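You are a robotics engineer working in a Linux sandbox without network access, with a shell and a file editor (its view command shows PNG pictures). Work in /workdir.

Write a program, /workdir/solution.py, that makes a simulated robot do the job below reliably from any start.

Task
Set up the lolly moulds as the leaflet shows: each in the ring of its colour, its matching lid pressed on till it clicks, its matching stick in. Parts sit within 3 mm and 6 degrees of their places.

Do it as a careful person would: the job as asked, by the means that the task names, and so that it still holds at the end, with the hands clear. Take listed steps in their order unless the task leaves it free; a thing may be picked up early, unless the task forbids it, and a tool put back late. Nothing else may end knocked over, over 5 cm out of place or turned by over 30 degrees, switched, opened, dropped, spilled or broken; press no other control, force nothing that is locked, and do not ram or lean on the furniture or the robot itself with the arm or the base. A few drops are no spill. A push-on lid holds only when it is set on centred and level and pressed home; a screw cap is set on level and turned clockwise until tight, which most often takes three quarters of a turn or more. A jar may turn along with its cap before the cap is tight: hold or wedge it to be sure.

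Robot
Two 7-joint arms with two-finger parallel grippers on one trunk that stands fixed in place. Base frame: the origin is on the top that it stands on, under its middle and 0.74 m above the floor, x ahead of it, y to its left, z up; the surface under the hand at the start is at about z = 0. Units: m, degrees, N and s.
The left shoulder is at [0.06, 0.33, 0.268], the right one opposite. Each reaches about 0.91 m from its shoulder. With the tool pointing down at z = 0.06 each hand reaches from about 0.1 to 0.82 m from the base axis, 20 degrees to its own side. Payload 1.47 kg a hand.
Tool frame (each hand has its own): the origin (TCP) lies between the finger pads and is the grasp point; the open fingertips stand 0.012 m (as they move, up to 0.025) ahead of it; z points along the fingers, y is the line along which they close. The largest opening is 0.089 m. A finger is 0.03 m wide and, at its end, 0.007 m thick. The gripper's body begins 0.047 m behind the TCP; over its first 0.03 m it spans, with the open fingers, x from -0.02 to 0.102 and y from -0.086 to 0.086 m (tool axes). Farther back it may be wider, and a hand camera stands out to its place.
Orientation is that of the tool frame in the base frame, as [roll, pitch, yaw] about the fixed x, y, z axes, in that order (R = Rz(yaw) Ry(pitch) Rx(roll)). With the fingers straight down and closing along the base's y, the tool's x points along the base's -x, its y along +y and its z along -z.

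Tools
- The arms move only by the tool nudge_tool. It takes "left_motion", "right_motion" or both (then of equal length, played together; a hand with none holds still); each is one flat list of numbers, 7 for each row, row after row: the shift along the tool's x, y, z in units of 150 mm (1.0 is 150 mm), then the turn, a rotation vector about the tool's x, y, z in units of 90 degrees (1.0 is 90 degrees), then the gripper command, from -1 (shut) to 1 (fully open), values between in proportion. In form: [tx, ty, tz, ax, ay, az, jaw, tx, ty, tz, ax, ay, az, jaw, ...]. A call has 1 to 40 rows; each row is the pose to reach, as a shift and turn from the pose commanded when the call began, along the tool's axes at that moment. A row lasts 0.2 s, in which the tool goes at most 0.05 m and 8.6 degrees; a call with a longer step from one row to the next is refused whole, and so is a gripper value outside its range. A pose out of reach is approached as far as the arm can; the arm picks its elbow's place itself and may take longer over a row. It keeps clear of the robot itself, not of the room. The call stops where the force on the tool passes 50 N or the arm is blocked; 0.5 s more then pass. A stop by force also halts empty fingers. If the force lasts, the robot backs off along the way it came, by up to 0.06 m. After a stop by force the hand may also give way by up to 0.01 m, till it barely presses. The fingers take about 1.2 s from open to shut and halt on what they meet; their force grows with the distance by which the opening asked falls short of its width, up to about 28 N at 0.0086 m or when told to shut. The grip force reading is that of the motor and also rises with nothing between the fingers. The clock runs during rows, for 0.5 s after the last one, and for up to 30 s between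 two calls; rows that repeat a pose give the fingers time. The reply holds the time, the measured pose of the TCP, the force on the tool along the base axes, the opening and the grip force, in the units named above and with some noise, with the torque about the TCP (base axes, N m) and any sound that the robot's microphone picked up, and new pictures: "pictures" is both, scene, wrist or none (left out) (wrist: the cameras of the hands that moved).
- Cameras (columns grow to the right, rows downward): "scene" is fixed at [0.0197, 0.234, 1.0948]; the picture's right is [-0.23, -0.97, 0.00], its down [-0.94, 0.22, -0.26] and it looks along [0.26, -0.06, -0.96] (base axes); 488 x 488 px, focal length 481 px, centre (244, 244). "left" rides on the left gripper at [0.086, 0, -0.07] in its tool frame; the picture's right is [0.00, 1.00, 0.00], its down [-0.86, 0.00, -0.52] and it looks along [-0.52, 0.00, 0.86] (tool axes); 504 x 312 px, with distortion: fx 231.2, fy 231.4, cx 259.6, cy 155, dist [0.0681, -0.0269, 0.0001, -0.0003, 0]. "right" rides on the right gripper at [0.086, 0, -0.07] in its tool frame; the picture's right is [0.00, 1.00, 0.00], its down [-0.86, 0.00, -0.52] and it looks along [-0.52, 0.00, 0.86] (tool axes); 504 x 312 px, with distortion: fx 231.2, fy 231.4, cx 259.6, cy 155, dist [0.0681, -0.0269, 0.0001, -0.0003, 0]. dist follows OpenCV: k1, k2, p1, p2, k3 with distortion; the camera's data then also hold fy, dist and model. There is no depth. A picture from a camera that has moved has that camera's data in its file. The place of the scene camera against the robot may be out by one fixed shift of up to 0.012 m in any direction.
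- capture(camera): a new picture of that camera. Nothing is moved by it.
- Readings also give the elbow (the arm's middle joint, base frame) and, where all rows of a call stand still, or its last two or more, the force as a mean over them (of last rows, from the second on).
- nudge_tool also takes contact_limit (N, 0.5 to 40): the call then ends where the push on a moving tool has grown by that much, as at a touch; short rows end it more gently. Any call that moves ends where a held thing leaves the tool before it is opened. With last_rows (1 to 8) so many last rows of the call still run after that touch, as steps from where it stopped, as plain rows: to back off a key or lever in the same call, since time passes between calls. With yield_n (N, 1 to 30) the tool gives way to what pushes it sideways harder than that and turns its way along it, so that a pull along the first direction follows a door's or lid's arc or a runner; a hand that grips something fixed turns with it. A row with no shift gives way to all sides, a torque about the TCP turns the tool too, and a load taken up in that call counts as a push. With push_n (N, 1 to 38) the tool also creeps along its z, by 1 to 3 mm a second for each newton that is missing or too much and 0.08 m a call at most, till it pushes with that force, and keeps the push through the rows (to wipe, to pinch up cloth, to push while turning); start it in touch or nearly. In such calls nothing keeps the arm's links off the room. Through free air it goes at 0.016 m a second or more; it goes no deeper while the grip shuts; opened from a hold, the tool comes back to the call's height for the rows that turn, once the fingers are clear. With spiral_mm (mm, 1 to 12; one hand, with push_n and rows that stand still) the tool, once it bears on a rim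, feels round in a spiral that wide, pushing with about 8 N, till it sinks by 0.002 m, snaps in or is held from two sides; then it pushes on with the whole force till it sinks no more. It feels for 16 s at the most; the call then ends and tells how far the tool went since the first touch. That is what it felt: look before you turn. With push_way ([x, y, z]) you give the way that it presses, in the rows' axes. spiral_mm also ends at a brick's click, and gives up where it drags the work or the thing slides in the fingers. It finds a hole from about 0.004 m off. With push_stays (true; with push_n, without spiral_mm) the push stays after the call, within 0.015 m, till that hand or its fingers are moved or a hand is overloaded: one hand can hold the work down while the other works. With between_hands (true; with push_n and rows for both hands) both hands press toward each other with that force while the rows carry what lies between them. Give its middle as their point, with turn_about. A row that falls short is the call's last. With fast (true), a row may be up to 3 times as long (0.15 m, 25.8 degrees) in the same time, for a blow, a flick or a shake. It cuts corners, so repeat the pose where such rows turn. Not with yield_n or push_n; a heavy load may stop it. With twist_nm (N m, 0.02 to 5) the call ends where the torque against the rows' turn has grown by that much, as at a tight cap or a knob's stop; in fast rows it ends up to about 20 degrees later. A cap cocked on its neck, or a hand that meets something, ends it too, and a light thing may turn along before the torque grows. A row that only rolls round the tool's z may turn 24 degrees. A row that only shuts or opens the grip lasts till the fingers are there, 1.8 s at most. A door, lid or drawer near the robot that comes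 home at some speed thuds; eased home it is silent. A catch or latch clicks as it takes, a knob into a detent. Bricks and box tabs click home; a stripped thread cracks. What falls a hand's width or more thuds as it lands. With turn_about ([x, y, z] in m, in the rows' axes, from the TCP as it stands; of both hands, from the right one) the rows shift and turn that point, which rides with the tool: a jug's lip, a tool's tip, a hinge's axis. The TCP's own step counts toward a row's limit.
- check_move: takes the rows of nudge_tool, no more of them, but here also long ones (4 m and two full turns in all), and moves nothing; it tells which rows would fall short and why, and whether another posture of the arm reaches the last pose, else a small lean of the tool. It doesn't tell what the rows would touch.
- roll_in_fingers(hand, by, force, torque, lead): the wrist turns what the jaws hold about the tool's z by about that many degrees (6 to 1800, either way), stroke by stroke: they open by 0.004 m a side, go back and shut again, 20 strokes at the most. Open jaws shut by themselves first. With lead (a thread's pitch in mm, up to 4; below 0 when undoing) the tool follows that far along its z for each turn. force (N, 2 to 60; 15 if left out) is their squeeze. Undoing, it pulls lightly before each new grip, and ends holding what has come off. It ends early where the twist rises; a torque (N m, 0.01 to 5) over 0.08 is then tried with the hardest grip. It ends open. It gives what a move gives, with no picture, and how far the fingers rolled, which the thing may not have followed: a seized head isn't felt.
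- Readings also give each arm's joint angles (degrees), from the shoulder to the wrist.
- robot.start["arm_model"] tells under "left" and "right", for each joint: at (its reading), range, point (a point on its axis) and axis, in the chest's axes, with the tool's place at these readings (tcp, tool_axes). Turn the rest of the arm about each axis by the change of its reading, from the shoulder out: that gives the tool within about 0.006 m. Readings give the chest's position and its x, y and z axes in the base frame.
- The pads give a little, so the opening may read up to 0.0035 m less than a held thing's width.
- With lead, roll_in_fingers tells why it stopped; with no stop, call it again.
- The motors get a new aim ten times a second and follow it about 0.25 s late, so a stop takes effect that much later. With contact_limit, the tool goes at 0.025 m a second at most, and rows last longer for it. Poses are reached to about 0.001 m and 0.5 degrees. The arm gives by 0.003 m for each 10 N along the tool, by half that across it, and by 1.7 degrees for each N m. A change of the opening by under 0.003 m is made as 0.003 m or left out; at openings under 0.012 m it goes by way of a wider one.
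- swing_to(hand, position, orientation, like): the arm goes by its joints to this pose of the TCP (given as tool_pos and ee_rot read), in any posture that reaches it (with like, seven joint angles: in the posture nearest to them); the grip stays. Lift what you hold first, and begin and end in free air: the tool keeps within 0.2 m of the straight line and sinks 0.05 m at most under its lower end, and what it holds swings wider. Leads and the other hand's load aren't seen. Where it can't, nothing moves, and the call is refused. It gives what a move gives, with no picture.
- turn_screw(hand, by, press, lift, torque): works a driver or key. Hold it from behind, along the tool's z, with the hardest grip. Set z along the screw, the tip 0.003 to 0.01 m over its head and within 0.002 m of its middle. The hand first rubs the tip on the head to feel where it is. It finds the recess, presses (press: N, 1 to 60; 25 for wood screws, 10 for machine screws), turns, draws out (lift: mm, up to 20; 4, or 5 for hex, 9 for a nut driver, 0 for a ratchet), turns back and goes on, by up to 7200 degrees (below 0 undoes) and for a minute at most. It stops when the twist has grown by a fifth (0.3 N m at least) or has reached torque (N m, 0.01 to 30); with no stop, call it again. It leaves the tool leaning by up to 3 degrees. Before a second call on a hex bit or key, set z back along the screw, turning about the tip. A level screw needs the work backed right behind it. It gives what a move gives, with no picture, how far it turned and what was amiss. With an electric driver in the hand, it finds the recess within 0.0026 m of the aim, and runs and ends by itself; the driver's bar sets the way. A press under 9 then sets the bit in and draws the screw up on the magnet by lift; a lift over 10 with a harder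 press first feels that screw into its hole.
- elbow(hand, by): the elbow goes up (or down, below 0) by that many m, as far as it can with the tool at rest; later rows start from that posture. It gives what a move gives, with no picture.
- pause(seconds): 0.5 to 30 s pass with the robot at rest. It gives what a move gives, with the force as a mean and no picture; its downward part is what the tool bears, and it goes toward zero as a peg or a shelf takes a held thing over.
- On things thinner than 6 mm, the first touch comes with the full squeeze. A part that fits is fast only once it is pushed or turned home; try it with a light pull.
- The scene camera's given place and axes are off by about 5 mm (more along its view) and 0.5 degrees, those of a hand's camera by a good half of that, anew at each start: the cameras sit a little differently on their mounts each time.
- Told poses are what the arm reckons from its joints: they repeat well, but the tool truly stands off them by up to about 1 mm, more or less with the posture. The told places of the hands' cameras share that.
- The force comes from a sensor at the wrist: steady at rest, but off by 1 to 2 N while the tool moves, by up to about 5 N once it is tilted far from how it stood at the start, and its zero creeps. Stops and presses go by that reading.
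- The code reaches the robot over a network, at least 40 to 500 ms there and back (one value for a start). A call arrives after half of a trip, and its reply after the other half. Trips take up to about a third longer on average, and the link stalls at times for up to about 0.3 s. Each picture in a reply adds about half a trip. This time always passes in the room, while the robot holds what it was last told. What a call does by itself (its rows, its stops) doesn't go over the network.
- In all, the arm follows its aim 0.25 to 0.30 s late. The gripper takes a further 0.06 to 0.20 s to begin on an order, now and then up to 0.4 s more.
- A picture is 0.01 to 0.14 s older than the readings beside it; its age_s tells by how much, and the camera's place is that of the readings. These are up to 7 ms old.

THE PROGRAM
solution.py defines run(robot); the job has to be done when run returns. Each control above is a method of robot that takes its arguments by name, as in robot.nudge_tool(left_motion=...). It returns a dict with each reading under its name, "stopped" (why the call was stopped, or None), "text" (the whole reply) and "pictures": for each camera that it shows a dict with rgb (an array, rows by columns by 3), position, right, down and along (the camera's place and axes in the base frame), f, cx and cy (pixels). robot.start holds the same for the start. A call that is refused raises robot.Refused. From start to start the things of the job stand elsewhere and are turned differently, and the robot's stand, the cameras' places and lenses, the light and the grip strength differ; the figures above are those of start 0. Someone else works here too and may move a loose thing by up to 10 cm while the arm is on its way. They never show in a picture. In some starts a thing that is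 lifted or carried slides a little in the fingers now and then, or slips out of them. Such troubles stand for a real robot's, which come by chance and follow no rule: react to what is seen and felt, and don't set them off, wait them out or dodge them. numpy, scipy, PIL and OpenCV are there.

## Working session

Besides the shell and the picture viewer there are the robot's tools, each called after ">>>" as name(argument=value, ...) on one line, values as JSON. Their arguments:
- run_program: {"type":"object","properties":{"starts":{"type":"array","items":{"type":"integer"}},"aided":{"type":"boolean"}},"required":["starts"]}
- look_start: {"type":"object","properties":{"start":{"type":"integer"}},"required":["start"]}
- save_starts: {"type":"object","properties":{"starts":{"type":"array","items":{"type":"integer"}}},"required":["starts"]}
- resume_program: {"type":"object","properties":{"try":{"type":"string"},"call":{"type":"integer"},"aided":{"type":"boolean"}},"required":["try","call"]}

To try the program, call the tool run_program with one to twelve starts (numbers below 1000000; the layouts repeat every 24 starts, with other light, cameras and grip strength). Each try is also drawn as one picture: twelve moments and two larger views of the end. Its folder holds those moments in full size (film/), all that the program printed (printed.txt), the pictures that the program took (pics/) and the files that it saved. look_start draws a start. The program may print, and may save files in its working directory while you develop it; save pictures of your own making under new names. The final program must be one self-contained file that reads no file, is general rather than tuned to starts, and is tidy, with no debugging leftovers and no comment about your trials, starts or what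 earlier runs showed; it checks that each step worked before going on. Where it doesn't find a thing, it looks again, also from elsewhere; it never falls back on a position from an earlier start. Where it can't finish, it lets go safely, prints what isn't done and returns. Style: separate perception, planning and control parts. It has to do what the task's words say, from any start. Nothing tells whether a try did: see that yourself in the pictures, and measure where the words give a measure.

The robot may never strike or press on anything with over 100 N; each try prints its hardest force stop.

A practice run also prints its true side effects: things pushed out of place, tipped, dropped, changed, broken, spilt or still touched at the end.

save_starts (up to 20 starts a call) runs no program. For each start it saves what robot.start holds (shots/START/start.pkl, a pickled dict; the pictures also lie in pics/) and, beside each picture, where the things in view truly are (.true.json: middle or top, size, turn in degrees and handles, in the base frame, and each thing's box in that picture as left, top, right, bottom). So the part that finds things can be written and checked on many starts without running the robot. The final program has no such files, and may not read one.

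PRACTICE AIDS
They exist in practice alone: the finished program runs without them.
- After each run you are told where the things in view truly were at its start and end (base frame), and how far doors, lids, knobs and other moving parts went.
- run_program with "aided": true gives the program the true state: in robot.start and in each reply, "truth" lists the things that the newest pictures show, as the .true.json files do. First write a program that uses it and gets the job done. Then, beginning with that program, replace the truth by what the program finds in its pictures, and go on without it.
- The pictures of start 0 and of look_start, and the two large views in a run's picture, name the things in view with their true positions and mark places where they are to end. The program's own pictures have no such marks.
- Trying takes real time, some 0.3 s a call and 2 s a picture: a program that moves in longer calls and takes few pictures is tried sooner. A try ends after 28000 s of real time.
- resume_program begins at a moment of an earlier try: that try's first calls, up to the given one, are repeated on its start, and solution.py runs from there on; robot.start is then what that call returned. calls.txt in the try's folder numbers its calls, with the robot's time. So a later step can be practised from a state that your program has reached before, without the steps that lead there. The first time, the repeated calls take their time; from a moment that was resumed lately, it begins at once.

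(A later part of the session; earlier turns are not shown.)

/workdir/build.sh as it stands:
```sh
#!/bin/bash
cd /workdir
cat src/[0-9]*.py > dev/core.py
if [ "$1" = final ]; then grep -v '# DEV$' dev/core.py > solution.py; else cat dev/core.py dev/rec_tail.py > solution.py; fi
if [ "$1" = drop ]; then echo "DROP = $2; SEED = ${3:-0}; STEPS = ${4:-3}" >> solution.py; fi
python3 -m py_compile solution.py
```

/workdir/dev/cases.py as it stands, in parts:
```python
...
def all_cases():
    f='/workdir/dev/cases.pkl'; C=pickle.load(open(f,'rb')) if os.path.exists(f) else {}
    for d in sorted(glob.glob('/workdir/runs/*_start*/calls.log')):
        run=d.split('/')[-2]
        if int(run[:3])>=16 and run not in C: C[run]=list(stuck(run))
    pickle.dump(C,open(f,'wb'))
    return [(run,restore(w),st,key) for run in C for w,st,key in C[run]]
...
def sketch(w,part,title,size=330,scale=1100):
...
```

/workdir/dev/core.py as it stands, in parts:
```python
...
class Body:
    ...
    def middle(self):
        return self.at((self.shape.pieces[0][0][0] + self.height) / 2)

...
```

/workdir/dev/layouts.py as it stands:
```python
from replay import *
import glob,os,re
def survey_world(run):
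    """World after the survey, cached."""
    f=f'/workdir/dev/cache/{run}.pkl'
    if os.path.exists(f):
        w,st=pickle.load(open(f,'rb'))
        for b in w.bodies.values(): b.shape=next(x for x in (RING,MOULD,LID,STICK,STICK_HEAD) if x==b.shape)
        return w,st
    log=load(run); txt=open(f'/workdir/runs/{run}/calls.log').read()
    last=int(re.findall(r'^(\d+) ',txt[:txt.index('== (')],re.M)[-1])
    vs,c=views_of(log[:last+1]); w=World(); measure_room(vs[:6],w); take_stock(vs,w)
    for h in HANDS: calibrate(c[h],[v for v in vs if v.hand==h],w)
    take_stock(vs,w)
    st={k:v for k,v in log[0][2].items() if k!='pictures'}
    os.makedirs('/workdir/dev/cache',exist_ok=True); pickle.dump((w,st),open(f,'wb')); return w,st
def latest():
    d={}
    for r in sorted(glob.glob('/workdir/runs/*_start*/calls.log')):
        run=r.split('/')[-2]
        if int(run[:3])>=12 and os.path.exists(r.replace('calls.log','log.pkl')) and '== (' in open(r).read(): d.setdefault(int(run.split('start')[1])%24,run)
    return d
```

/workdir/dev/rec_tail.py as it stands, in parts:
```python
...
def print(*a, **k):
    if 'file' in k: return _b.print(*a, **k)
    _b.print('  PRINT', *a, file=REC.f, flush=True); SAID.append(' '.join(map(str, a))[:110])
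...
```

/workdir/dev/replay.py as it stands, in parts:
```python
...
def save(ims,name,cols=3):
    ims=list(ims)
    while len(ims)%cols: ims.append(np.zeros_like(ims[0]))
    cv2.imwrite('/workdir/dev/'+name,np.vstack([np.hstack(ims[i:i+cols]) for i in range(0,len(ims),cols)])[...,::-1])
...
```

>>> run_program(starts=[86,88,93], aided=true)

```text
start 86: the program ran to its end; ended at 1232 s after 703 calls; force stops 0; side effects: none; picture: runs/028_start86/film.png
truly, at the start (base frame, m): lolly stand middle [0.269, 0.191, 0.021], turned -89.0 degrees; red lolly mould middle [0.313, 0.436, 0.038], turned -113.0 degrees; red lolly stick middle [0.395, -0.019, 0.064], turned -90.0 degrees; orange lolly mould middle [0.401, 0.384, 0.038], turned -63.0 degrees; orange lolly stick middle [0.395, 0.095, 0.064], turned -90.0 degrees; yellow lolly mould middle [0.413, 0.263, 0.038], turned 164.0 degrees; yellow lolly stick middle [0.395, -0.057, 0.064], turned -90.0 degrees; green lolly mould middle [0.182, 0.484, 0.038], turned -173.0 degrees; green lolly stick middle [0.395, -0.095, 0.064], turned -90.0 degrees; blue lolly stick middle [0.395, 0.057, 0.064], turned -90.0 degrees; purple lolly mould middle [0.083, 0.181, 0.038], turned -41.0 degrees; purple lolly stick middle [0.395, 0.019, 0.064], turned -90.0 degrees; red mould lid middle [0.081, 0.075, 0.012], turned 21.0 degrees; orange mould lid middle [0.287, -0.093, 0.012], turned -51.0 degrees; yellow mould lid middle [0.406, 0.186, 0.012], turned 25.0 degrees; green mould lid middle [0.116, -0.097, 0.012], turned -101.0 degrees
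truly, at the end (base frame, m): lolly stand middle [0.269, 0.191, 0.021], turned -89.0 degrees; red lolly mould middle [0.301, 0.26, 0.044], turned -158.0 degrees; red lolly stick middle [0.35, -0.055, 0.01], turned 179.0 degrees; orange lolly mould middle [0.303, 0.191, 0.044], turned -61.0 degrees; orange lolly stick middle [0.304, 0.191, 0.079], turned -104.0 degrees; yellow lolly mould middle [0.305, 0.124, 0.044], turned 130.0 degrees; yellow lolly stick middle [0.356, 0.088, 0.01], turned 173.0 degrees; green lolly mould middle [0.234, 0.257, 0.044], turned -46.0 degrees; green lolly stick middle [0.308, 0.078, 0.012], turned -72.0 degrees; blue lolly mould middle [0.236, 0.189, 0.044], turned 54.0 degrees; blue lolly stick middle [0.236, 0.189, 0.079], turned -105.0 degrees; purple lolly mould middle [0.237, 0.121, 0.044], turned 4.0 degrees; purple lolly stick middle [0.238, 0.122, 0.079], turned -105.0 degrees; red mould lid middle [0.301, 0.26, 0.083], turned -154.0 degrees; orange mould lid middle [0.303, 0.191, 0.083], turned 69.0 degrees; yellow mould lid middle [0.305, 0.124, 0.083], turned 11.0 degrees
20 lines; last: Not done: red stick, yellow stick, green stick

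start 88: the program ran to its end; ended at 995 s after 618 calls; force stops 0; side effects: none; picture: runs/028_start88/film.png
truly, at the start (base frame, m): lolly stand middle [0.265, -0.233, 0.021], turned -90.0 degrees; red lolly mould middle [0.347, 0.196, 0.038], turned -11.0 degrees; red lolly stick middle [0.4, -0.384, 0.064], turned -85.0 degrees; orange lolly mould middle [0.117, 0.013, 0.038], turned -161.0 degrees; orange lolly stick middle [0.389, -0.271, 0.064], turned -85.0 degrees; yellow lolly mould middle [0.383, 0.053, 0.038], turned 174.0 degrees; yellow lolly stick middle [0.403, -0.422, 0.064], turned -85.0 degrees; green lolly mould middle [0.221, -0.052, 0.038], turned -43.0 degrees; green lolly stick middle [0.406, -0.46, 0.064], turned -85.0 degrees; blue lolly mould middle [0.31, 0.014, 0.038], turned -1.0 degrees; blue lolly stick middle [0.393, -0.309, 0.064], turned -85.0 degrees; purple lolly mould middle [0.368, -0.065, 0.038], turned -39.0 degrees; purple lolly stick middle [0.396, -0.347, 0.064], turned -85.0 degrees; orange mould lid middle [0.42, -0.636, 0.012], turned -22.0 degrees; yellow mould lid middle [0.28, -0.458, 0.012], turned -92.0 degrees; green mould lid middle [0.087, -0.231, 0.012], turned -26.0 degrees
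truly, at the end (base frame, m): lolly stand middle [0.265, -0.233, 0.021], turned -90.0 degrees; red lolly mould middle [0.299, -0.165, 0.044], turned -72.0 degrees; red lolly stick middle [0.299, -0.165, 0.079], turned -124.0 degrees; orange lolly mould middle [0.299, -0.232, 0.044], turned -117.0 degrees; orange lolly stick middle [0.3, -0.232, 0.079], turned -70.0 degrees; yellow lolly mould middle [0.3, -0.301, 0.044], turned 114.0 degrees; yellow lolly stick middle [0.3, -0.301, 0.079], turned -25.0 degrees; green lolly mould middle [0.231, -0.166, 0.044], turned -44.0 degrees; green lolly stick middle [0.231, -0.165, 0.079], turned 63.0 degrees; blue lolly mould middle [0.231, -0.232, 0.044], turned -30.0 degrees; blue lolly stick middle [0.232, -0.232, 0.079], turned -64.0 degrees; purple lolly mould middle [0.232, -0.301, 0.044], turned 61.0 degrees; purple lolly stick middle [0.232, -0.301, 0.079], turned -83.0 degrees; red mould lid middle [0.299, -0.165, 0.083], turned 31.0 degrees; orange mould lid middle [0.299, -0.232, 0.083], turned 158.0 degrees; yellow mould lid middle [0.3, -0.301, 0.083], turned -31.0 degrees
8 lines; last: All six moulds are set up.

start 93: the program ran to its end; ended at 1225 s after 747 calls; force stops 0; side effects: none; picture: runs/028_start93/film.png
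truly, at the start (base frame, m): lolly stand middle [0.202, 0.092, 0.021], turned 17.0 degrees; red lolly mould middle [0.3, 0.396, 0.038], turned 44.0 degrees; red lolly stick middle [0.396, -0.135, 0.064], turned -92.0 degrees; orange lolly stick middle [0.4, -0.021, 0.064], turned -92.0 degrees; yellow lolly mould middle [0.366, 0.248, 0.038], turned 173.0 degrees; yellow lolly stick middle [0.395, -0.173, 0.064], turned -92.0 degrees; green lolly mould middle [0.22, 0.285, 0.038], turned -178.0 degrees; green lolly stick middle [0.394, -0.211, 0.064], turned -92.0 degrees; blue lolly mould middle [0.276, -0.065, 0.038], turned -33.0 degrees; blue lolly stick middle [0.399, -0.059, 0.064], turned -92.0 degrees; purple lolly mould middle [0.376, 0.352, 0.038], turned 140.0 degrees; purple lolly stick middle [0.398, -0.097, 0.064], turned -92.0 degrees; red mould lid middle [0.538, 0.032, 0.012], turned 125.0 degrees; yellow mould lid middle [0.451, -0.287, 0.012], turned 63.0 degrees; green mould lid middle [0.161, -0.075, 0.012], turned -138.0 degrees; blue mould lid middle [0.091, -0.158, 0.012], turned 65.0 degrees
truly, at the end (base frame, m): lolly stand middle [0.202, 0.092, 0.021], turned 17.0 degrees; red lolly mould middle [0.127, 0.104, 0.044], turned -60.0 degrees; red lolly stick middle [0.127, 0.104, 0.079], turned 70.0 degrees; orange lolly mould middle [0.192, 0.125, 0.044], turned -165.0 degrees; orange lolly stick middle [0.193, 0.124, 0.079], turned 87.0 degrees; yellow lolly mould middle [0.257, 0.144, 0.044], turned -158.0 degrees; yellow lolly stick middle [0.257, 0.144, 0.079], turned -1.0 degrees; green lolly mould middle [0.147, 0.039, 0.044], turned 1.0 degrees; green lolly stick middle [0.147, 0.039, 0.079], turned -107.0 degrees; blue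 lolly mould middle [0.212, 0.059, 0.044], turned 120.0 degrees; blue lolly stick middle [0.212, 0.06, 0.079], turned -75.0 degrees; purple lolly mould middle [0.277, 0.079, 0.044], turned 107.0 degrees; purple lolly stick middle [0.277, 0.079, 0.079], turned -77.0 degrees; red mould lid middle [0.127, 0.104, 0.083], turned -6.0 degrees; orange mould lid middle [0.192, 0.125, 0.083], turned 20.0 degrees; yellow mould lid middle [0.257, 0.144, 0.083], turned 83.0 degrees
10 lines; last: All six moulds are set up.
```

```bash
cd /workdir && grep -E "PRINT|special \(|fallen" runs/028_start86/calls.log | cut -c1-130 | tail -42; cd dev; python3 - <<'E'
from cases import *
C=all_cases()
idx=[i for i,c in enumerate(C) if int(c[0][:3])>=25]
print(idx)
save([sketch(C[i][1],C[i][1].bodies[C[i][3]],f'{i} {C[i][0][:3]}_{C[i][0][9:]} {C[i][3][1]} {C[i][3][0]} z{C[i][1].bodies[C[i][3]].middle[2]*1000:.0f} t{np.degrees(C[i][1].bodies[C[i][3]].tilt):.0f}',270,900) for i in idx],'a.png',5)
E
```

```text
      fallen ('lid', 'red') [128.4   9.3  15.3] [ 0.26  0.51 -0.82] 145
      special ('lid', 'red') [0.125 0.003 0.025] left 0 107 False
      special ('lid', 'purple') [0.531 0.067 0.   ] right 0 12 True
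  PRINT purple lid: TESTDROP [0.538 0.056 0.187]
      fallen ('lid', 'purple') [513.   78.1  13.4] [ 0.13 -0.16 -0.98] 168
      fallen ('lid', 'purple') [511.8  78.   13.4] [-0.1  -0.19 -0.98] 168
      special ('lid', 'purple') [0.513 0.08  0.025] left 0 155 False
  PRINT purple lid: it is not where it was
      fallen ('lid', 'purple') [511.4  78.4  13.5] [-0.23 -0.02 -0.97] 167
      fallen ('lid', 'purple') [511.6  79.   13.5] [-0.2   0.12 -0.97] 166
      special ('lid', 'purple') [0.514 0.077 0.025] left 0 167 False
      fallen ('lid', 'purple') [516.3  18.2  13.8] [ 0.29  0.01 -0.96] 163
      fallen ('lid', 'purple') [514.9  18.1  12. ] [-0. -0. -1.] 180
      special ('lid', 'purple') [0.515 0.018 0.024] left 0 179 False
      fallen ('lid', 'purple') [519.    9.1  14.9] [-0.07  0.55 -0.83] 146
      fallen ('lid', 'purple') [519.    9.2  15. ] [-0.06  0.55 -0.83] 146
      special ('lid', 'purple') [0.52  0.003 0.025] left 0 -143 False
      fallen ('lid', 'purple') [520.3  10.2  14.8] [-0.27  0.48 -0.84] 147
      fallen ('lid', 'purple') [520.2  10.2  14.9] [-0.28  0.48 -0.83] 146
      special ('lid', 'purple') [0.523 0.004 0.025] right 0 119 False
  PRINT blue lid: TESTDROP [0.192 0.034 0.155]
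      special ('lid', 'blue') [0.157 0.158 0.   ] left 0 12 True
  PRINT green lid: TESTDROP [ 0.115 -0.096  0.138]
  PRINT red stick: TESTDROP [0.365 0.117 0.276]
      fallen ('stick', 'red') [352.  -55.8  10. ] [ 0.02  1.   -0.  ] 90
      fallen ('stick', 'red') [350.5 -55.    9.9] [0.03 1.   0.01] 90
  PRINT red stick: out of reach for now
  PRINT yellow stick: TESTDROP [ 0.392 -0.048  0.243]
      fallen ('stick', 'yellow') [355.4  87.3  10.2] [-0.07 -1.   -0.01] 91
      fallen ('stick', 'yellow') [356.   86.6  10. ] [-0.08 -1.   -0.  ] 90
  PRINT yellow stick: out of reach for now
  PRINT green stick: TESTDROP [0.338 0.075 0.318]
      fallen ('stick', 'green') [309.4  77.3  12.4] [-0.94 -0.3  -0.13] 97
      fallen ('stick', 'green') [309.3  77.4  12.2] [-0.94 -0.31 -0.11] 97
  PRINT green stick: out of reach for now
  PRINT yellow stick: out of reach for now
  PRINT green stick: out of reach for now
  PRINT red stick: out of reach for now
  PRINT yellow stick: out of reach for now
  PRINT green stick: out of reach for now
  PRINT red stick: out of reach for now
  PRINT Not done: red stick, yellow stick, green stick
[23, 24, 25, 26, 27, 28, 29, 30]
```

View /workdir/dev/a.png

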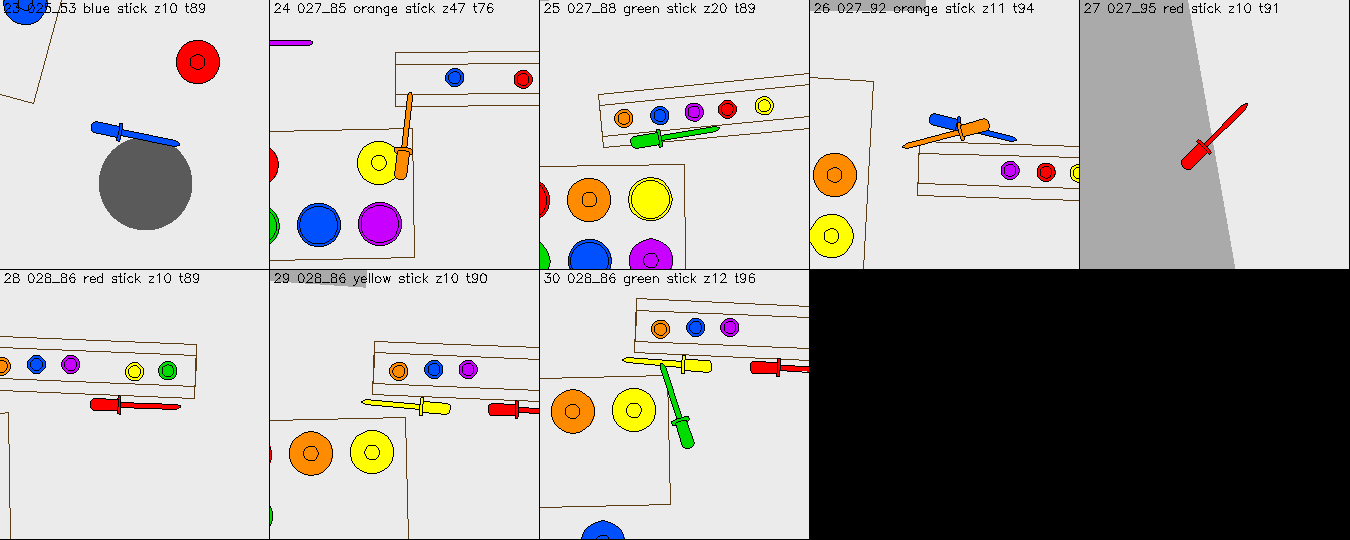

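```bash
cd /workdir && ./build.sh final && (cd dev && python3 names.py ../solution.py) && grep -n "log(\|DEV\|print(" solution.py; wc -l solution.py; a=$(grep -n "def rays" solution.py | cut -d: -f1); sed -n "$((a+4)),$((a+330))p" solution.py
```

```text
undefined set() set()
unused set()
long []
1996:            print(f"{key[1]} {key[0]}: {setback}")
2020:                print(f"{key[1]} {key[0]}: out of reach for now")
2050:        print("Not done: " + ", ".join(left) if left else "All six moulds are set up.")
2058:        print(f"Stopped: {setback}")
2059 solution.py

    def at_height(self, pixel, height):
        """The point at that height which a pixel shows, or None if it looks too flat or upward."""
        ray = self.rays(pixel)[0]
        if ray[2] > -0.25 or height > self.position[2] - 0.03:
            return None
        return self.position + ray * (height - self.position[2]) / ray[2]

    def faces(self, points):
        return (points - self.position) @ self.axes[:, 2] > 0.04

    def frames(self, body):
        """Whether some of the body may be in the picture."""
        return self.faces(body.middle) and (np.abs(self.project(body.middle) - self.centre) < self.centre + 25).all()

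    def sample(self, image, pixels):
        pixels = np.atleast_3d(pixels.T).T.astype(np.float32)
        return cv2.remap(image, pixels[..., 0], pixels[..., 1], cv2.INTER_LINEAR, borderMode=cv2.BORDER_REPLICATE)

    def shows(self, pixels, hidden=None):
        """Which pixels lie in the picture and are not hidden."""
        hidden = self.hidden if hidden is None else hidden
        inside = ((pixels > 3) & (pixels < self.size - 4)).all(-1)
        whole = np.clip(np.round(pixels).astype(int), 0, self.size - 1)
        return inside & (hidden[whole[..., 1], whole[..., 0]] == 0)

    def paint(self, canvas, points, value=1, grow=0):
        """Fills the convex outline of some points."""
        hull = cv2.convexHull(np.round(self.project(points) * 16).astype(np.int32))
        cv2.fillConvexPoly(canvas, hull, value, cv2.LINE_8, 4)
        if grow:
            cv2.polylines(canvas, [hull], True, value, 2 * grow, cv2.LINE_8, 4)

    def silhouette(self, body):
        canvas = np.zeros_like(self.hidden)
        for rim in body.rims(24):
            self.paint(canvas, rim)
        if body.shape is RING:
            self.paint(canvas, body.foot + (body.rims(24)[0] - body.foot) * RING_HOLE / RING.pieces[0][0][1], 0)
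        return canvas

    def hidden_by(self, bodies):
        canvas = self.hidden.copy()
        for body in bodies:
            if self.faces(body.middle):
                for rim in body.rims(16):
                    self.paint(canvas, rim, grow=3)
        return canvas

    def hidden_for(self, body, world):
        """Where the body's outline cannot show: behind nearer things, or against its own colour."""
        ray = body.middle - self.position
        covers = []
        for other in world.bodies.values():
            to_other = other.middle - self.position
            in_line = np.linalg.norm(np.cross(to_other, unit(ray))) < 0.12
            if in_line and other.key != body.key and (other.colour == body.colour or to_other @ to_other < ray @ ray):
                covers.append(other)
        canvas = self.hidden_by(covers)
        for box in world.furniture():
            if (body.middle[2] < box.half[2] - 0.005
                    and box_distance(beads(body.middle, self.position, 0.02), box).min() < 0.025):
                self.paint(canvas, box_corners(box), grow=2)
        return canvas

    def _hidden(self, opening, robot_spheres):
        canvas = np.zeros(self.size[::-1], np.uint8)
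        tip, half = fingertip_reach(opening), opening / 2
        outline = ((0, 0.008), (0.03, 0.013), (0.042, 0.024), (0.06, 0.04), (0.075, 0.042))
        for side in (1, -1):
            for pair in zip(outline, outline[1:]):
                corners = np.array([(x, side * (half + y), tip - back)
                                    for back, thick in pair for x in (-0.016, 0.016) for y in (0, thick)])
                self.paint(canvas, self.tool.position + corners @ self.tool.axes.T,
                           grow=3 if self.camera.calibrated else 12)
        ball = unit(np.array([p for p in np.ndindex(3, 3, 3) if p != (1, 1, 1)]) - 1.0)
        for *centre, radius in robot_spheres:
            if (centre - self.position) @ self.axes[:, 2] > radius + 0.01:
                self.paint(canvas, centre + 1.1 * radius * ball)
        if self.faces(box_corners(MAST_PLATE)).all():
            self.paint(canvas, box_corners(MAST_PLATE), grow=3)
        return canvas


def colour_strengths(rgb):
    """For each colour, the saturation of the pixels that have its hue."""
    hue, saturation, value = cv2.split(cv2.cvtColor(rgb / 255, cv2.COLOR_RGB2HSV))
    saturation *= np.minimum(1, value / 0.1)
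    strengths = {}
    for colour, (under, over, _) in COLOUR_LIMITS.items():
        off = (hue - HUES[colour] + 180) % 360 - 180
        strengths[colour] = saturation * np.clip(0.5 + np.minimum(off + under, over - off) / 4, 0, 1)
    return strengths


def outline(view, body):
    """Points on the body's silhouette, about two pixels apart, with their outward normals."""
    rims = body.rims()
    flats = [view.project(rim).astype(np.float32) for rim in rims]
    hulls = [cv2.convexHull(flat, returnPoints=False)[:, 0] for flat in flats]
    points, normals = [], []
    for piece, (rim, flat, hull) in enumerate(zip(rims, flats, hulls)):
        loop = np.append(hull, hull[0])
        sides = np.diff(flat[loop], axis=0)
        along = np.append(0, np.cumsum(np.linalg.norm(sides, axis=1) + 1e-6))
        marks = np.arange(0, along[-1], max(2.0, along[-1] / 160))
        spots = np.column_stack([np.interp(marks, along, rim[loop, k]) for k in range(3)])
        side = sides[np.searchsorted(along, marks, side="right") - 1]
        outward = unit(side[:, ::-1] * [1, -1] + 1e-9)
        pixels = view.project(spots)
        outward *= np.sign(((pixels - flat[hull].mean(0)) * outward).sum(1))[:, None]
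        free = np.ones(len(spots), bool)
        for other in set(range(len(rims))) - {piece}:
            free &= [cv2.pointPolygonTest(flats[other][hulls[other]], tuple(pixel), True) < -1.5 for pixel in pixels]
        points.append(spots[free])
        normals.append(outward[free])
    return np.vstack(points), np.vstack(normals)


def trace(view, body, reach, hidden):
    """Looks up to `reach` pixels across the body's expected outline for the edge of its colour.

    Gives the outline's points with an edge, how a shift of each moves its pixel across the outline,
    the edges' distances in pixels, and the number of points that should have been in sight.
    """
    points, normals = outline(view, body)
    pixels = view.project(points)
    seen = view.shows(pixels, hidden) & view.shows(pixels + 2 * normals, hidden)
    if not seen.any():
        return NO_EDGES
    points, normals, pixels = points[seen], normals[seen], pixels[seen]
    steps = np.arange(-reach - 3, reach + 3.1, 0.5)
    sums = np.cumsum(view.sample(view.strengths[body.colour], pixels[:, None] + steps[:, None] * normals[:, None]), 1)
    falls = (2 * sums[:, 6:-6] - sums[:, :-12] - sums[:, 12:]) / 6
    offsets = steps[6:-6] + 0.25
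    best = np.argmax(np.minimum(falls, 0.2 + 0.3 * falls) - 0.08 * np.abs(offsets) / reach, 1)
    coarse = offsets[best]
    near = np.arange(-2.5, 2.6, 0.5)
    colours = view.sample(view.rgb, pixels[:, None] + (coarse[:, None] + near)[..., None] * normals[:, None])
    chroma = colours - colours.mean(2, keepdims=True)
    contrast = chroma[:, :2].mean(1) - chroma[:, -2:].mean(1)
    slope = -np.diff(np.einsum("nsc,nc->ns", chroma, contrast), axis=1)
    weights = np.maximum(slope - 0.4 * slope.max(1, keepdims=True), 0) + 1e-9
    misses = coarse + weights @ (near[:-1] + 0.25) / weights.sum(1)
    good = ((falls[np.arange(len(best)), best] > 0.11) & (np.linalg.norm(contrast, axis=1) > 7)
            & (view.shows(pixels + misses[:, None] * normals, hidden) | (np.abs(misses) < 1.5)))
    moved = view.project(points[:, None] + 1e-5 * np.eye(3)) - pixels[:, None]
    pulls = np.einsum("nkp,np->nk", moved, normals) / 1e-5
    return Edges(points[good], pulls[good], misses[good], len(points))


def robust_step(design, misses, so_far, scale):
    """Solves design @ step = misses, with outliers faded out and unit priors on so_far + step."""
    step = np.zeros(design.shape[1])
    for _ in range(6):
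        weighted = design.T / (1 + ((misses - design @ step) / scale) ** 2) / 0.7 ** 2
        step = np.linalg.solve(weighted @ design + np.eye(len(step)), weighted @ misses - so_far)
    return step


def twist_rows(edges, pivot):
    return np.hstack([edges.pulls, np.cross(edges.points - pivot, edges.pulls)])


def twisted(bodies, twist, pivot):
    axes = turn(twist[3:])
    return [body.carried(Pose(pivot + twist[:3] - axes @ pivot, axes)) for body in bodies]


def sight_lines(views, bodies, world):
    """For each picture that may show one of the bodies: the view, the body's index and what hides it."""
    return [(view, index, view.hidden_for(body, world))
            for view in views for index, body in enumerate(bodies) if view.frames(body)]


def trace_all(lines, bodies, reach):
    found = [NO_EDGES] + [trace(view, bodies[index], reach, hidden) for view, index, hidden in lines]
    return Edges(*(np.concatenate(column) for column in list(zip(*found))[:3]), sum(e.expected for e in found))


def refine(views, bodies, freedoms, world, reaches=(14, 7, 3, 2), pivot=None):
    """Moves bodies, as one, so that their outlines fit the pictures.

    Each row of freedoms is a shift and a turn about the pivot, of the size that is likely.
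    Of the outline's points that are in sight, the support is the share with an edge on it.
    """
    pivot = np.mean([body.middle for body in bodies], 0) if pivot is None else pivot
    lines = sight_lines(views, bodies, world)
    amounts = np.zeros(len(freedoms) + 1)
    fit = Fit(bodies, 0.0, 0)
    for reach in reaches:
        edges = trace_all(lines, fit.bodies, reach)
        if len(edges.misses) < 8:
            return Fit(bodies, 0.0, edges.expected)
        swell = np.full(len(edges.misses), SWELL)
        design = np.column_stack([twist_rows(edges, pivot + amounts[:-1] @ freedoms[:, :3]) @ freedoms.T, swell])
        misses = edges.misses - swell * amounts[-1]
        step = robust_step(design, misses, amounts, reach / 4)
        amounts += step
        fit = Fit(twisted(bodies, amounts[:-1] @ freedoms, pivot),
                  (np.abs(misses - design @ step) < 1.0).sum() / edges.expected, edges.expected)
    return fit


def calibrate(camera, views, world):
    """Finds how the camera sits on its mount, and where things stand, from pictures at several turns of the hand."""
    spread = np.array([0.004] * 3 + [0.008] * 3)
    groups = [world.stand()] + [[part] for part in world.loose()]
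    lines = [[sight_lines([view], group, world) for view in views] for group in groups]
    for reach in (10, 5, 3, 2):
        design, misses = [], []
        pivots = [np.mean([body.middle for body in group], 0) for group in groups]
        for index, group in enumerate(groups):
            for view, seen in zip(views, lines[index]):
                edges = trace_all(seen, group, reach)
                rows = np.zeros((len(edges.misses), 7 + 3 * len(groups)))
                mount = twist_rows(edges, view.position).reshape(-1, 3) @ view.told_axes
                rows[:, :6], rows[:, 6] = -spread * mount.reshape(-1, 6), 0.3
                rows[:, 7 + 3 * index:10 + 3 * index] = twist_rows(edges, pivots[index]) @ TURNING_ON_TABLE.T
                design.append(rows)
                misses.append(edges.misses)
        design, misses = np.vstack(design), np.concatenate(misses)
        so_far = np.zeros(design.shape[1])
        so_far[:6] = np.append(camera.shift, camera.twist) / spread
        step = robust_step(design, misses, so_far, reach / 4)
        camera.shift, camera.twist = np.split((so_far + step)[:6] * spread, 2)
        groups = [twisted(group, amounts @ TURNING_ON_TABLE, pivot)
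                  for group, amounts, pivot in zip(groups, step[7:].reshape(-1, 3), pivots)]
        for view in views:
            view.recalibrate()
    world.put(*(body for group in groups for body in group))
    camera.calibrated = (np.abs(misses - design @ step) < 0.7).sum() > 300


def blobs(view, colour, hidden, level):
    """The patches of one colour, each as a mask with its middle."""
    mask = np.uint8((view.strengths[colour] > level) & (hidden == 0))
    mask = cv2.morphologyEx(mask, cv2.MORPH_OPEN, np.ones((3, 3), np.uint8))
    count, labels, stats, middles = cv2.connectedComponentsWithStats(mask)
    return [(labels == k, middles[k]) for k in range(1, count) if stats[k, cv2.CC_STAT_AREA] >= 40]


def hidden_by_kin(view, colour, world):
    """Where the robot or a known thing of that colour is in the picture."""
    return view.hidden_by([body.whole() for body in world.bodies.values() if body.colour == colour])


def match_blob(view, blob, middle, body, hidden):
    """Slides a body over the table until its silhouette lies on a patch; gives it with their overlap."""
    height = body.middle[2]
    target = view.at_height(middle, height)
    if target is None:
        return body, 0.0
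    body = body.placed(body.foot + target - body.middle, body.axis)
    sight = hidden == 0
    for _ in range(3):
        moments = cv2.moments(view.silhouette(body) & sight, True)
        if not 0.4 < blob.sum() / (moments["m00"] + 1) < 2.0:
            return body, 0.0
        now = view.at_height(np.array([moments["m10"], moments["m01"]]) / moments["m00"], height)
        if now is None:
            return body, 0.0
        body = body.placed(body.foot + target - now, body.axis)
    shown = (view.silhouette(body) > 0) & sight
    in_sight = view.shows(view.project(np.vstack(body.rims(12))), hidden).mean()
    return body, (shown & blob).sum() / (shown | blob).sum() * min(1.0, 0.4 + 0.75 * in_sight)


def resting(name, colour):
    """The thing as it stands before the job, somewhere on the table, as far as it can be seen."""
    return Body(SHOWN_AT_FIRST[name], colour, REST_HEIGHT[name] * UP)


def colour_share(view, body, world):
    """The share of the body's silhouette that has its colour, or None if it is mostly out of sight."""
    if not view.frames(body) or world.leaflet_gap(view.position, body.middle) < 0.015:
        return None
    hidden = view.hidden_for(body, world)
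    if view.shows(view.project(np.vstack(body.rims(12))), hidden).mean() < 0.7:
        return None
    shown = (view.silhouette(body) > 0) & (hidden == 0)
    return (view.strengths[body.colour][shown] > COLOUR_LIMITS[body.colour][2][0]).mean() if shown.sum() > 60 else None


def over_table(point, world):
    x, y, z = point
    return -0.25 < x < world.far_wall + 0.02 and abs(y) < 0.9 and -0.01 < z < 0.15


def on_leaflet(view, pixel, world, depth=0.0):
    """Whether the sight line through a pixel goes that deep into the leaflet, so that it may show a drawing."""
    behind = view.at_height(pixel, 0.0)
    return behind is None or world.leaflet_gap(view.position, behind) < -depth


def wood_share(view, stick):
    """How much of what is seen round a stick's collar has the colour of the holder."""
    collar = stick.rims(16)[0][:16]
    pixels = view.project(1.4 * collar - 0.4 * collar.mean(0))
    return (view.sample(view.strengths["orange"], pixels) > 0.15).mean()


def find(views, models, world):
    """Of some upright things of one colour, the one that the pictures bear out best, at its place; or None."""
    colour, sightings = models[0].colour, []
    for index, view in enumerate(views):
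        hidden = hidden_by_kin(view, colour, world)
        for level in COLOUR_LIMITS[colour][2]:
            for (blob, middle), model in product(blobs(view, colour, hidden, level), models):
                body, overlap = match_blob(view, blob, middle, model, hidden)
                if (overlap > 0.55 and over_table(body.middle, world) and not on_leaflet(view, middle, world)
                        and (body.shape is not STICK_HEAD or wood_share(view, body) > 0.25)):
                    sightings.append((overlap, index, body))
    best, most = None, 0.2
    for own, _, body in sightings:
        evidence = 0.01 * own
        for index, view in enumerate(views):
            overlaps = [overlap for overlap, where, same in sightings if where == index
                        and same.shape is body.shape and np.linalg.norm(same.foot - body.foot) < 0.015]
            if overlaps:
                evidence += max(overlaps) - 0.55
            else:
                share = colour_share(view, body, world)
                evidence -= 0.12 if share is not None and share < 0.3 else 0.0
        if evidence > most:
            best, most = body, evidence
    return best
```

```bash
cd /workdir && a=$(grep -n "def rays" solution.py | cut -d: -f1); b=$(grep -n "^# Planning" solution.py | cut -d: -f1); sed -n "$((a+331)),$((b))p" solution.py
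```

```text
def stand_rings(sighted):
    """Snaps six sighted rings to the stand's grid; None if they do not form it."""
    if any(ring is None for ring in sighted):
        return None
    frame = row_frame([ring.foot for ring in sighted])
    local = (np.array([ring.foot for ring in sighted]) - frame.position) @ frame.axes
    grid = np.column_stack([np.round(local[:, 0] / RING_PITCH) * RING_PITCH,
                            np.sign(local[:, 1]) * RING_PITCH / 2, np.full(len(local), STAND_SIZE[2])])
    if np.abs(grid - local).max() > 0.012 or len(set(map(tuple, grid))) < len(sighted):
        return None
    return [ring.placed(frame.position + frame.axes @ spot) for ring, spot in zip(sighted, grid)]


def take_stock(views, world):
    """Looks in the pictures for all that is missing and stands upright."""
    if not world.rings():
        world.put(*stand_rings([find(views, [resting("ring", colour)], world) for colour in COLOURS]) or ())
    for colour in COLOURS:
        models = [resting(name, colour) for name in WHOLE if (name, colour) not in world.bodies]
        while models and (body := find(views, models, world)):
            models = [model for model in models if model.shape is not body.shape]
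            world.put(body)


def review(view, world, in_hand):
    """Brings the places of the loose parts up to date with a picture; True if one is seen to have moved."""
    parts = [part for part in world.loose() if part.key != in_hand]
    for part in parts:
        share = colour_share(view, part, world)
        if share is not None and share < 0.55:
            world.lose(part)
    take_stock([view], world)
    return any(np.linalg.norm(world.bodies.get(part.key, part).foot - part.foot) > 0.008 for part in parts)


def fit_seated(views, part, world):
    """The best fit of a part at its seat. Glare can pale a rim so that only a narrow search finds its outer edge."""
    fits = [refine(views, [part.shown_as(SHOWN_SEATED[part.name])], 0.05 * ON_TABLE, world, (reach, 2))
            for reach in (4, 2)]
    return max(fits, key=lambda fit: fit.support)


def sits(views, part, world):
    """Whether the pictures show a part at its seat; None if too little of it would be in sight to tell."""
    fit = fit_seated(views, part, world)
    return bool(fit.support > 0.58) if fit.in_sight >= 15 else None


def fit_held(view, part, grip_height, world):
    """How a part sits in the tool frame: as before, unless it is clearly seen to have slid or swung."""
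    tool = view.tool
    expected = part.shown_as(SHOWN_HELD[part.name]).carried(tool)
    freedoms, pivot = (IN_FINGERS.reshape(-1, 3) @ tool.axes.T).reshape(-1, 6), expected.at(grip_height + 0.005)
    fit = refine([view], [expected], freedoms, world, (12, 8, 5, 3, 2), pivot)
    seen = fit.bodies[0].shown_as(part.shape).carried(tool.inverse())
    slid = (np.abs(seen.foot - part.foot) > LEAST_SLIDE).any()
    return seen if slid and fit.support > 0.6 else part


def stray_patches(view, colour, level, world):
    """The patches of one colour that belong neither to a known thing nor to a drawing on the leaflet."""
    return [(blob, middle) for blob, middle in blobs(view, colour, hidden_by_kin(view, colour, world), level)
            if not on_leaflet(view, middle, world, 0.02)]


def crossings(views, patches, world):
    """The points over the table where the sight lines to patches in two pictures meet."""
    lines = [(view, view.rays(middle)[0]) for view, found in zip(views, patches) for _, middle in found]
    points = []
    for (one, ray), (another, other_ray) in combinations(lines, 2):
        if one is not another and angle_between(ray, other_ray) > 0.15:
            far = np.linalg.lstsq(np.column_stack([ray, -other_ray]), another.position - one.position, rcond=None)[0]
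            near, other_near = one.position + far[0] * ray, another.position + far[1] * other_ray
            point = (near + other_near) / 2
            borne = point[2] < 0.06 or any(box_distance(point, box) < 0.08 for box in world.furniture())
            if (np.linalg.norm(near - other_near) < 0.02 and borne and over_table(point, world)
                    and all(np.linalg.norm(point - known) > 0.025 for known in points)):
                points.append(point)
    return points


def probes(views, patches, body, world):
    """Sight lines through the patches near a body and through a band round them.

    Gives their origins, their ways and weights that add up to 1 inside the patches and to -1 outside.
    """
    origins, ways, signs = [np.zeros((0, 3))], [np.zeros((0, 3))], []
    for view, found in zip(views, patches):
        mask = np.zeros_like(view.hidden)
        for blob, middle in found:
            if np.linalg.norm(np.cross(body.middle - view.position, view.rays(middle)[0])) < 0.055:
                mask |= blob
        if mask.any():
            away = cv2.distanceTransform(1 - mask, cv2.DIST_L2, 3)
            for sign, area in ((1, mask), (-1, (away > 1) & (away < 7) & (view.hidden_for(body, world) == 0))):
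                pixels = np.argwhere(area)[:, ::-1]
                pixels = pixels[np.random.default_rng(0).permutation(len(pixels))[:130]]
                if len(pixels):
                    origins.append(np.tile(view.position, (len(pixels), 1)))
                    ways.append(view.rays(pixels))
                    signs += [sign] * len(pixels)
    signs = np.array(signs)
    return np.vstack(origins), np.vstack(ways), signs / np.where(signs > 0, (signs > 0).sum(), (signs < 0).sum())


def pierced(shape, feet, axes, origins, ways):
    """For each pose of a shape, which of some lines pass through it."""
    slope = axes @ ways.T + 1e-9
    start = axes @ origins.T - (feet * axes).sum(1)[:, None]
    along = (origins * ways).sum(1) - feet @ ways.T
    square = (origins ** 2).sum(1) - 2 * feet @ origins.T + (feet ** 2).sum(1)[:, None]
    nearest = start + slope * (start * slope - along) / np.maximum(1 - slope ** 2, 1e-9)
    inside = np.zeros(slope.shape, bool)
    for piece in shape.pieces:
        heights, radii = np.array(piece).T
        height = np.clip(nearest, heights[0], heights[-1])
        far = (height - start) / slope
        inside |= square + far * (2 * along + far) - height ** 2 < np.interp(height, heights, radii) ** 2
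    return inside


def fit_anyhow(body, origins, ways, weights):
    """The pose near the body's middle that fills the patches best, by ever finer random trials, with its score."""
    random, half = np.random.default_rng(0), body.height / 2
    middles = body.middle + 0.006 * random.normal(size=(1200, 3))
    axes = unit(random.normal(size=(1200, 3)))
    if body.name == "stick":
        middles -= 0.018 * axes
    for spread in 0.7 ** np.arange(9):
        scores = pierced(body.shape, middles - half * axes, axes, origins, ways) @ weights
        best = np.argsort(-scores)[:30]
        fitted, score = body.placed(middles[best[0]] - half * axes[best[0]], axes[best[0]]), scores[best[0]]
        steps = spread * random.normal(size=(2, 420, 3)) * (np.arange(420) >= 30)[:, None]
        middles = np.tile(middles[best], (14, 1)) + 0.005 * steps[0]
        axes = unit(np.tile(axes[best], (14, 1)) + 0.25 * steps[1])
    return fitted, score


def facing(views, lid):
    """A lid's outline is alike from both sides; the place of its dark hole tells which side is up."""
    turned = lid.placed(lid.at(0.014), -lid.axis)
    upright, flipped = (lid, turned) if lid.axis[2] > 0 else (turned, lid)
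    holes = np.array([upright.at(lid.height), flipped.at(0.012)])
    shades = [view.sample(view.rgb, view.project(holes)).sum(-1).ravel()
              for view in views if view.faces(holes).all() and view.shows(view.project(holes)).all()]
    if abs(lid.axis[2]) < 0.5 or not shades:
        return lid
    return (upright, flipped)[np.median(shades, 0).argmin()]


def at_rest(body):
    """The body set exactly on the table, and exactly on end, where it nearly is so."""
    if abs(body.axis[2]) > np.cos(0.12 if body.lowest < 0.006 else 0.06):
        axis = np.sign(body.axis[2]) * UP
        body = body.placed(body.middle - body.height / 2 * axis, axis)
    return body.placed(body.foot - body.lowest * UP, body.axis) if body.lowest < 0.004 else body


def find_anyhow(views, key, world):
    """A part in whatever pose it has come to rest, from pictures taken at several places; or None."""
    name, colour = key
    upright = find(views, [resting(name, colour)], world)
    if upright is not None:
        fit = refine(views, [upright], ON_TABLE, world)
        if fit.support > 0.8:
            return fit.bodies[0]
    model, best, most = Body(WHOLE[name], colour, np.zeros(3)), None, 0.0
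    for level in COLOUR_LIMITS[colour][2]:
        patches = [stray_patches(view, colour, level, world) for view in views]
        for point in crossings(views, patches, world)[:6]:
            body = model.placed(point - model.middle)
            body, score = fit_anyhow(body, *probes(views, patches, body, world))
            fit = refine(views, [body], ANYHOW, world, (4, 3, 2, 2))
            if score > 0.6 and fit.support > 0.5 and fit.in_sight > 60 and score + fit.support > most:
                best, most = fit.bodies[0], score + fit.support
    if best is not None:
        best = at_rest(facing(views, best) if name == "lid" else best)
    return best


def find_stand(views, world):
    """Moves the stand to where the colours of its rings, moulds and lids show best, up to a hand's length away."""
    middle = world.stand_middle()
    steps, yaws = np.arange(-0.12, 0.121, 0.008), np.radians(np.arange(-36, 37, 6))
    trials = np.array([(x, y, 0, 0, 0, yaw) for x, y, yaw in product(steps, steps, yaws)])
    scores = np.zeros(len(trials))
    for colour in COLOURS:
        top = world.bodies[next((name, colour) for name in ("lid", "mould", "ring")
                                if name == "ring" or (name, colour) in world.seated)]
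        centre = top.at(top.shape.pieces[0][-1][0])
        points = centre + 0.85 * (top.rims(8)[0][-8:] - centre) - middle
        points = points @ about(2, trials[:, 5]).transpose(0, 2, 1) + middle + trials[:, None, :3]
        for view in views:
            pixels = view.project(points)
            strengths = view.sample(cv2.blur(view.strengths[colour], (5, 5)), pixels)
            scores += (np.minimum(strengths, 0.4) * view.shows(pixels)).mean(1)
    fit = refine(views, twisted(world.stand(), trials[scores.argmax()], middle), TURNING_ON_TABLE, world, (10, 5, 2))
    if fit.support > 0.6 and fit.in_sight >= STAND_IN_SIGHT:
        world.put(*fit.bodies)


def table_map(views):
    """A grid on the table's plane: near 1 where a picture shows bare table, 0 where all show something
    else, and NaN out of sight. The table has a warmer tint than the wall, the floor and the leaflet.
    """
    grid = np.stack(np.meshgrid(MAP_X, MAP_Y, 0.0, indexing="ij"), -1)[:, :, 0]
    cells = np.full(grid.shape[:2], np.nan)
    for view in views:
        pixels = view.project(grid)
        rgb = view.sample(cv2.GaussianBlur(view.rgb, (0, 0), 1.5), pixels)
        warmth = (rgb[..., 0] + rgb[..., 1] - 2 * rgb[..., 2]) / (rgb.sum(-1) + 1)
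        in_sight = view.shows(pixels) & view.faces(grid)
        warmth = cv2.morphologyEx(np.where(in_sight & (warmth < 0.2), warmth, -1), cv2.MORPH_OPEN, np.ones((5, 5)))
        middle = warmth[np.ix_((MAP_X > 0.15) & (MAP_X < 0.5), np.abs(MAP_Y) < 0.42)]
        if (middle > -1).sum() > 500:
            bare = np.clip(1 + (warmth - np.percentile(middle[middle > -1], 65)) / 0.045, 0, 1)
            cells = np.fmax(cells, np.where(in_sight, bare, np.nan))
    return cells


def measure_room(views, world):
    """Places the walls at the table's right and far edges, and the leaflet where it covers the table."""
    cells = table_map(views)
    table = (cells[(MAP_X > 0.1) & (MAP_X < 0.7)] > 0.5).sum(0) > 15
    world.side_wall = MAP_Y[~table & (MAP_Y < -0.3)].max(initial=MAP_Y[0])
    table = (cells > 0.5).sum(1) > 80
    world.far_wall = MAP_X[~table & (MAP_X > 0.65)].min(initial=MAP_X[-1]) - MAP_CELL
    along = np.linspace(-1, 1, 21) * (LEAFLET_WIDTH / 2 - 0.005)
    inside = [(depth, y) for depth in (0.005, 0.015) for y in along]
    inside += [(depth, y) for depth in (0.07, 0.1, 0.13) for y in along[4:-4]]
    outside = [(depth, y) for depth in (-0.005, -0.015) for y in along]
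    outside += [(depth, side * (LEAFLET_WIDTH / 2 + 0.012)) for depth in (0.0, 0.01, 0.02) for side in (1, -1)]
    best = 0.4
    for yaw in np.radians(np.arange(-20, 21, 2)):
        kernel = np.zeros((121, 121), np.float32)
        for points, sign in ((outside, 1), (inside, -1)):
            spots = np.round(np.array(points) @ about(2, yaw)[:2, :2].T / MAP_CELL).astype(int) + 60
            np.add.at(kernel, tuple(spots.T), sign / len(points))
        scores = cv2.filter2D(np.nan_to_num(cells, nan=0.5), -1, kernel) * ((MAP_X > 0.35) & (MAP_X < 0.68))[:, None]
        if scores.max() > best:
            best = scores.max()
            row, column = np.unravel_index(scores.argmax(), scores.shape)
            frame = Pose(np.array([MAP_X[row], MAP_Y[column], 0.0]), about(2, yaw))
            likely = MAP_Y[(scores > best - 0.04).any(0)] - MAP_Y[column]
            world.leaflet = frame.shifted(frame.axes[:, 1] * (likely[0] + likely[-1]) / 2)
            world.leaflet_width = LEAFLET_WIDTH + likely[-1] - likely[0]

# ======================================================================================
# Planning: clear postures, strokes and routes
```

```bash
cd /workdir && sed -i '1i\\' src/30_planning.py && head -4 src/30_planning.py && ./build.sh final && python3 - <<'E'
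import re
s=open('solution.py').read()
print([m.start() for m in re.finditer(r'\n\n\n\n',s)], re.findall(r'[^\n]\n\n?((?:def|class|# ====)[^\n]{0,20})',s))
E
python3 -m pyflakes solution.py; python3 -m pycodestyle --max-line-length=120 solution.py | head; grep -c TESTDROP solution.py
```

```text
# ======================================================================================
# Planning: clear postures, strokes and routes
[] ['# ========================', '# ========================', 'class Pose:', 'class Body:', '# ========================', '# ========================', '# ========================', '# ========================']
0
python3.13: No module named pyflakes
python3.13: No module named pycodestyle
```

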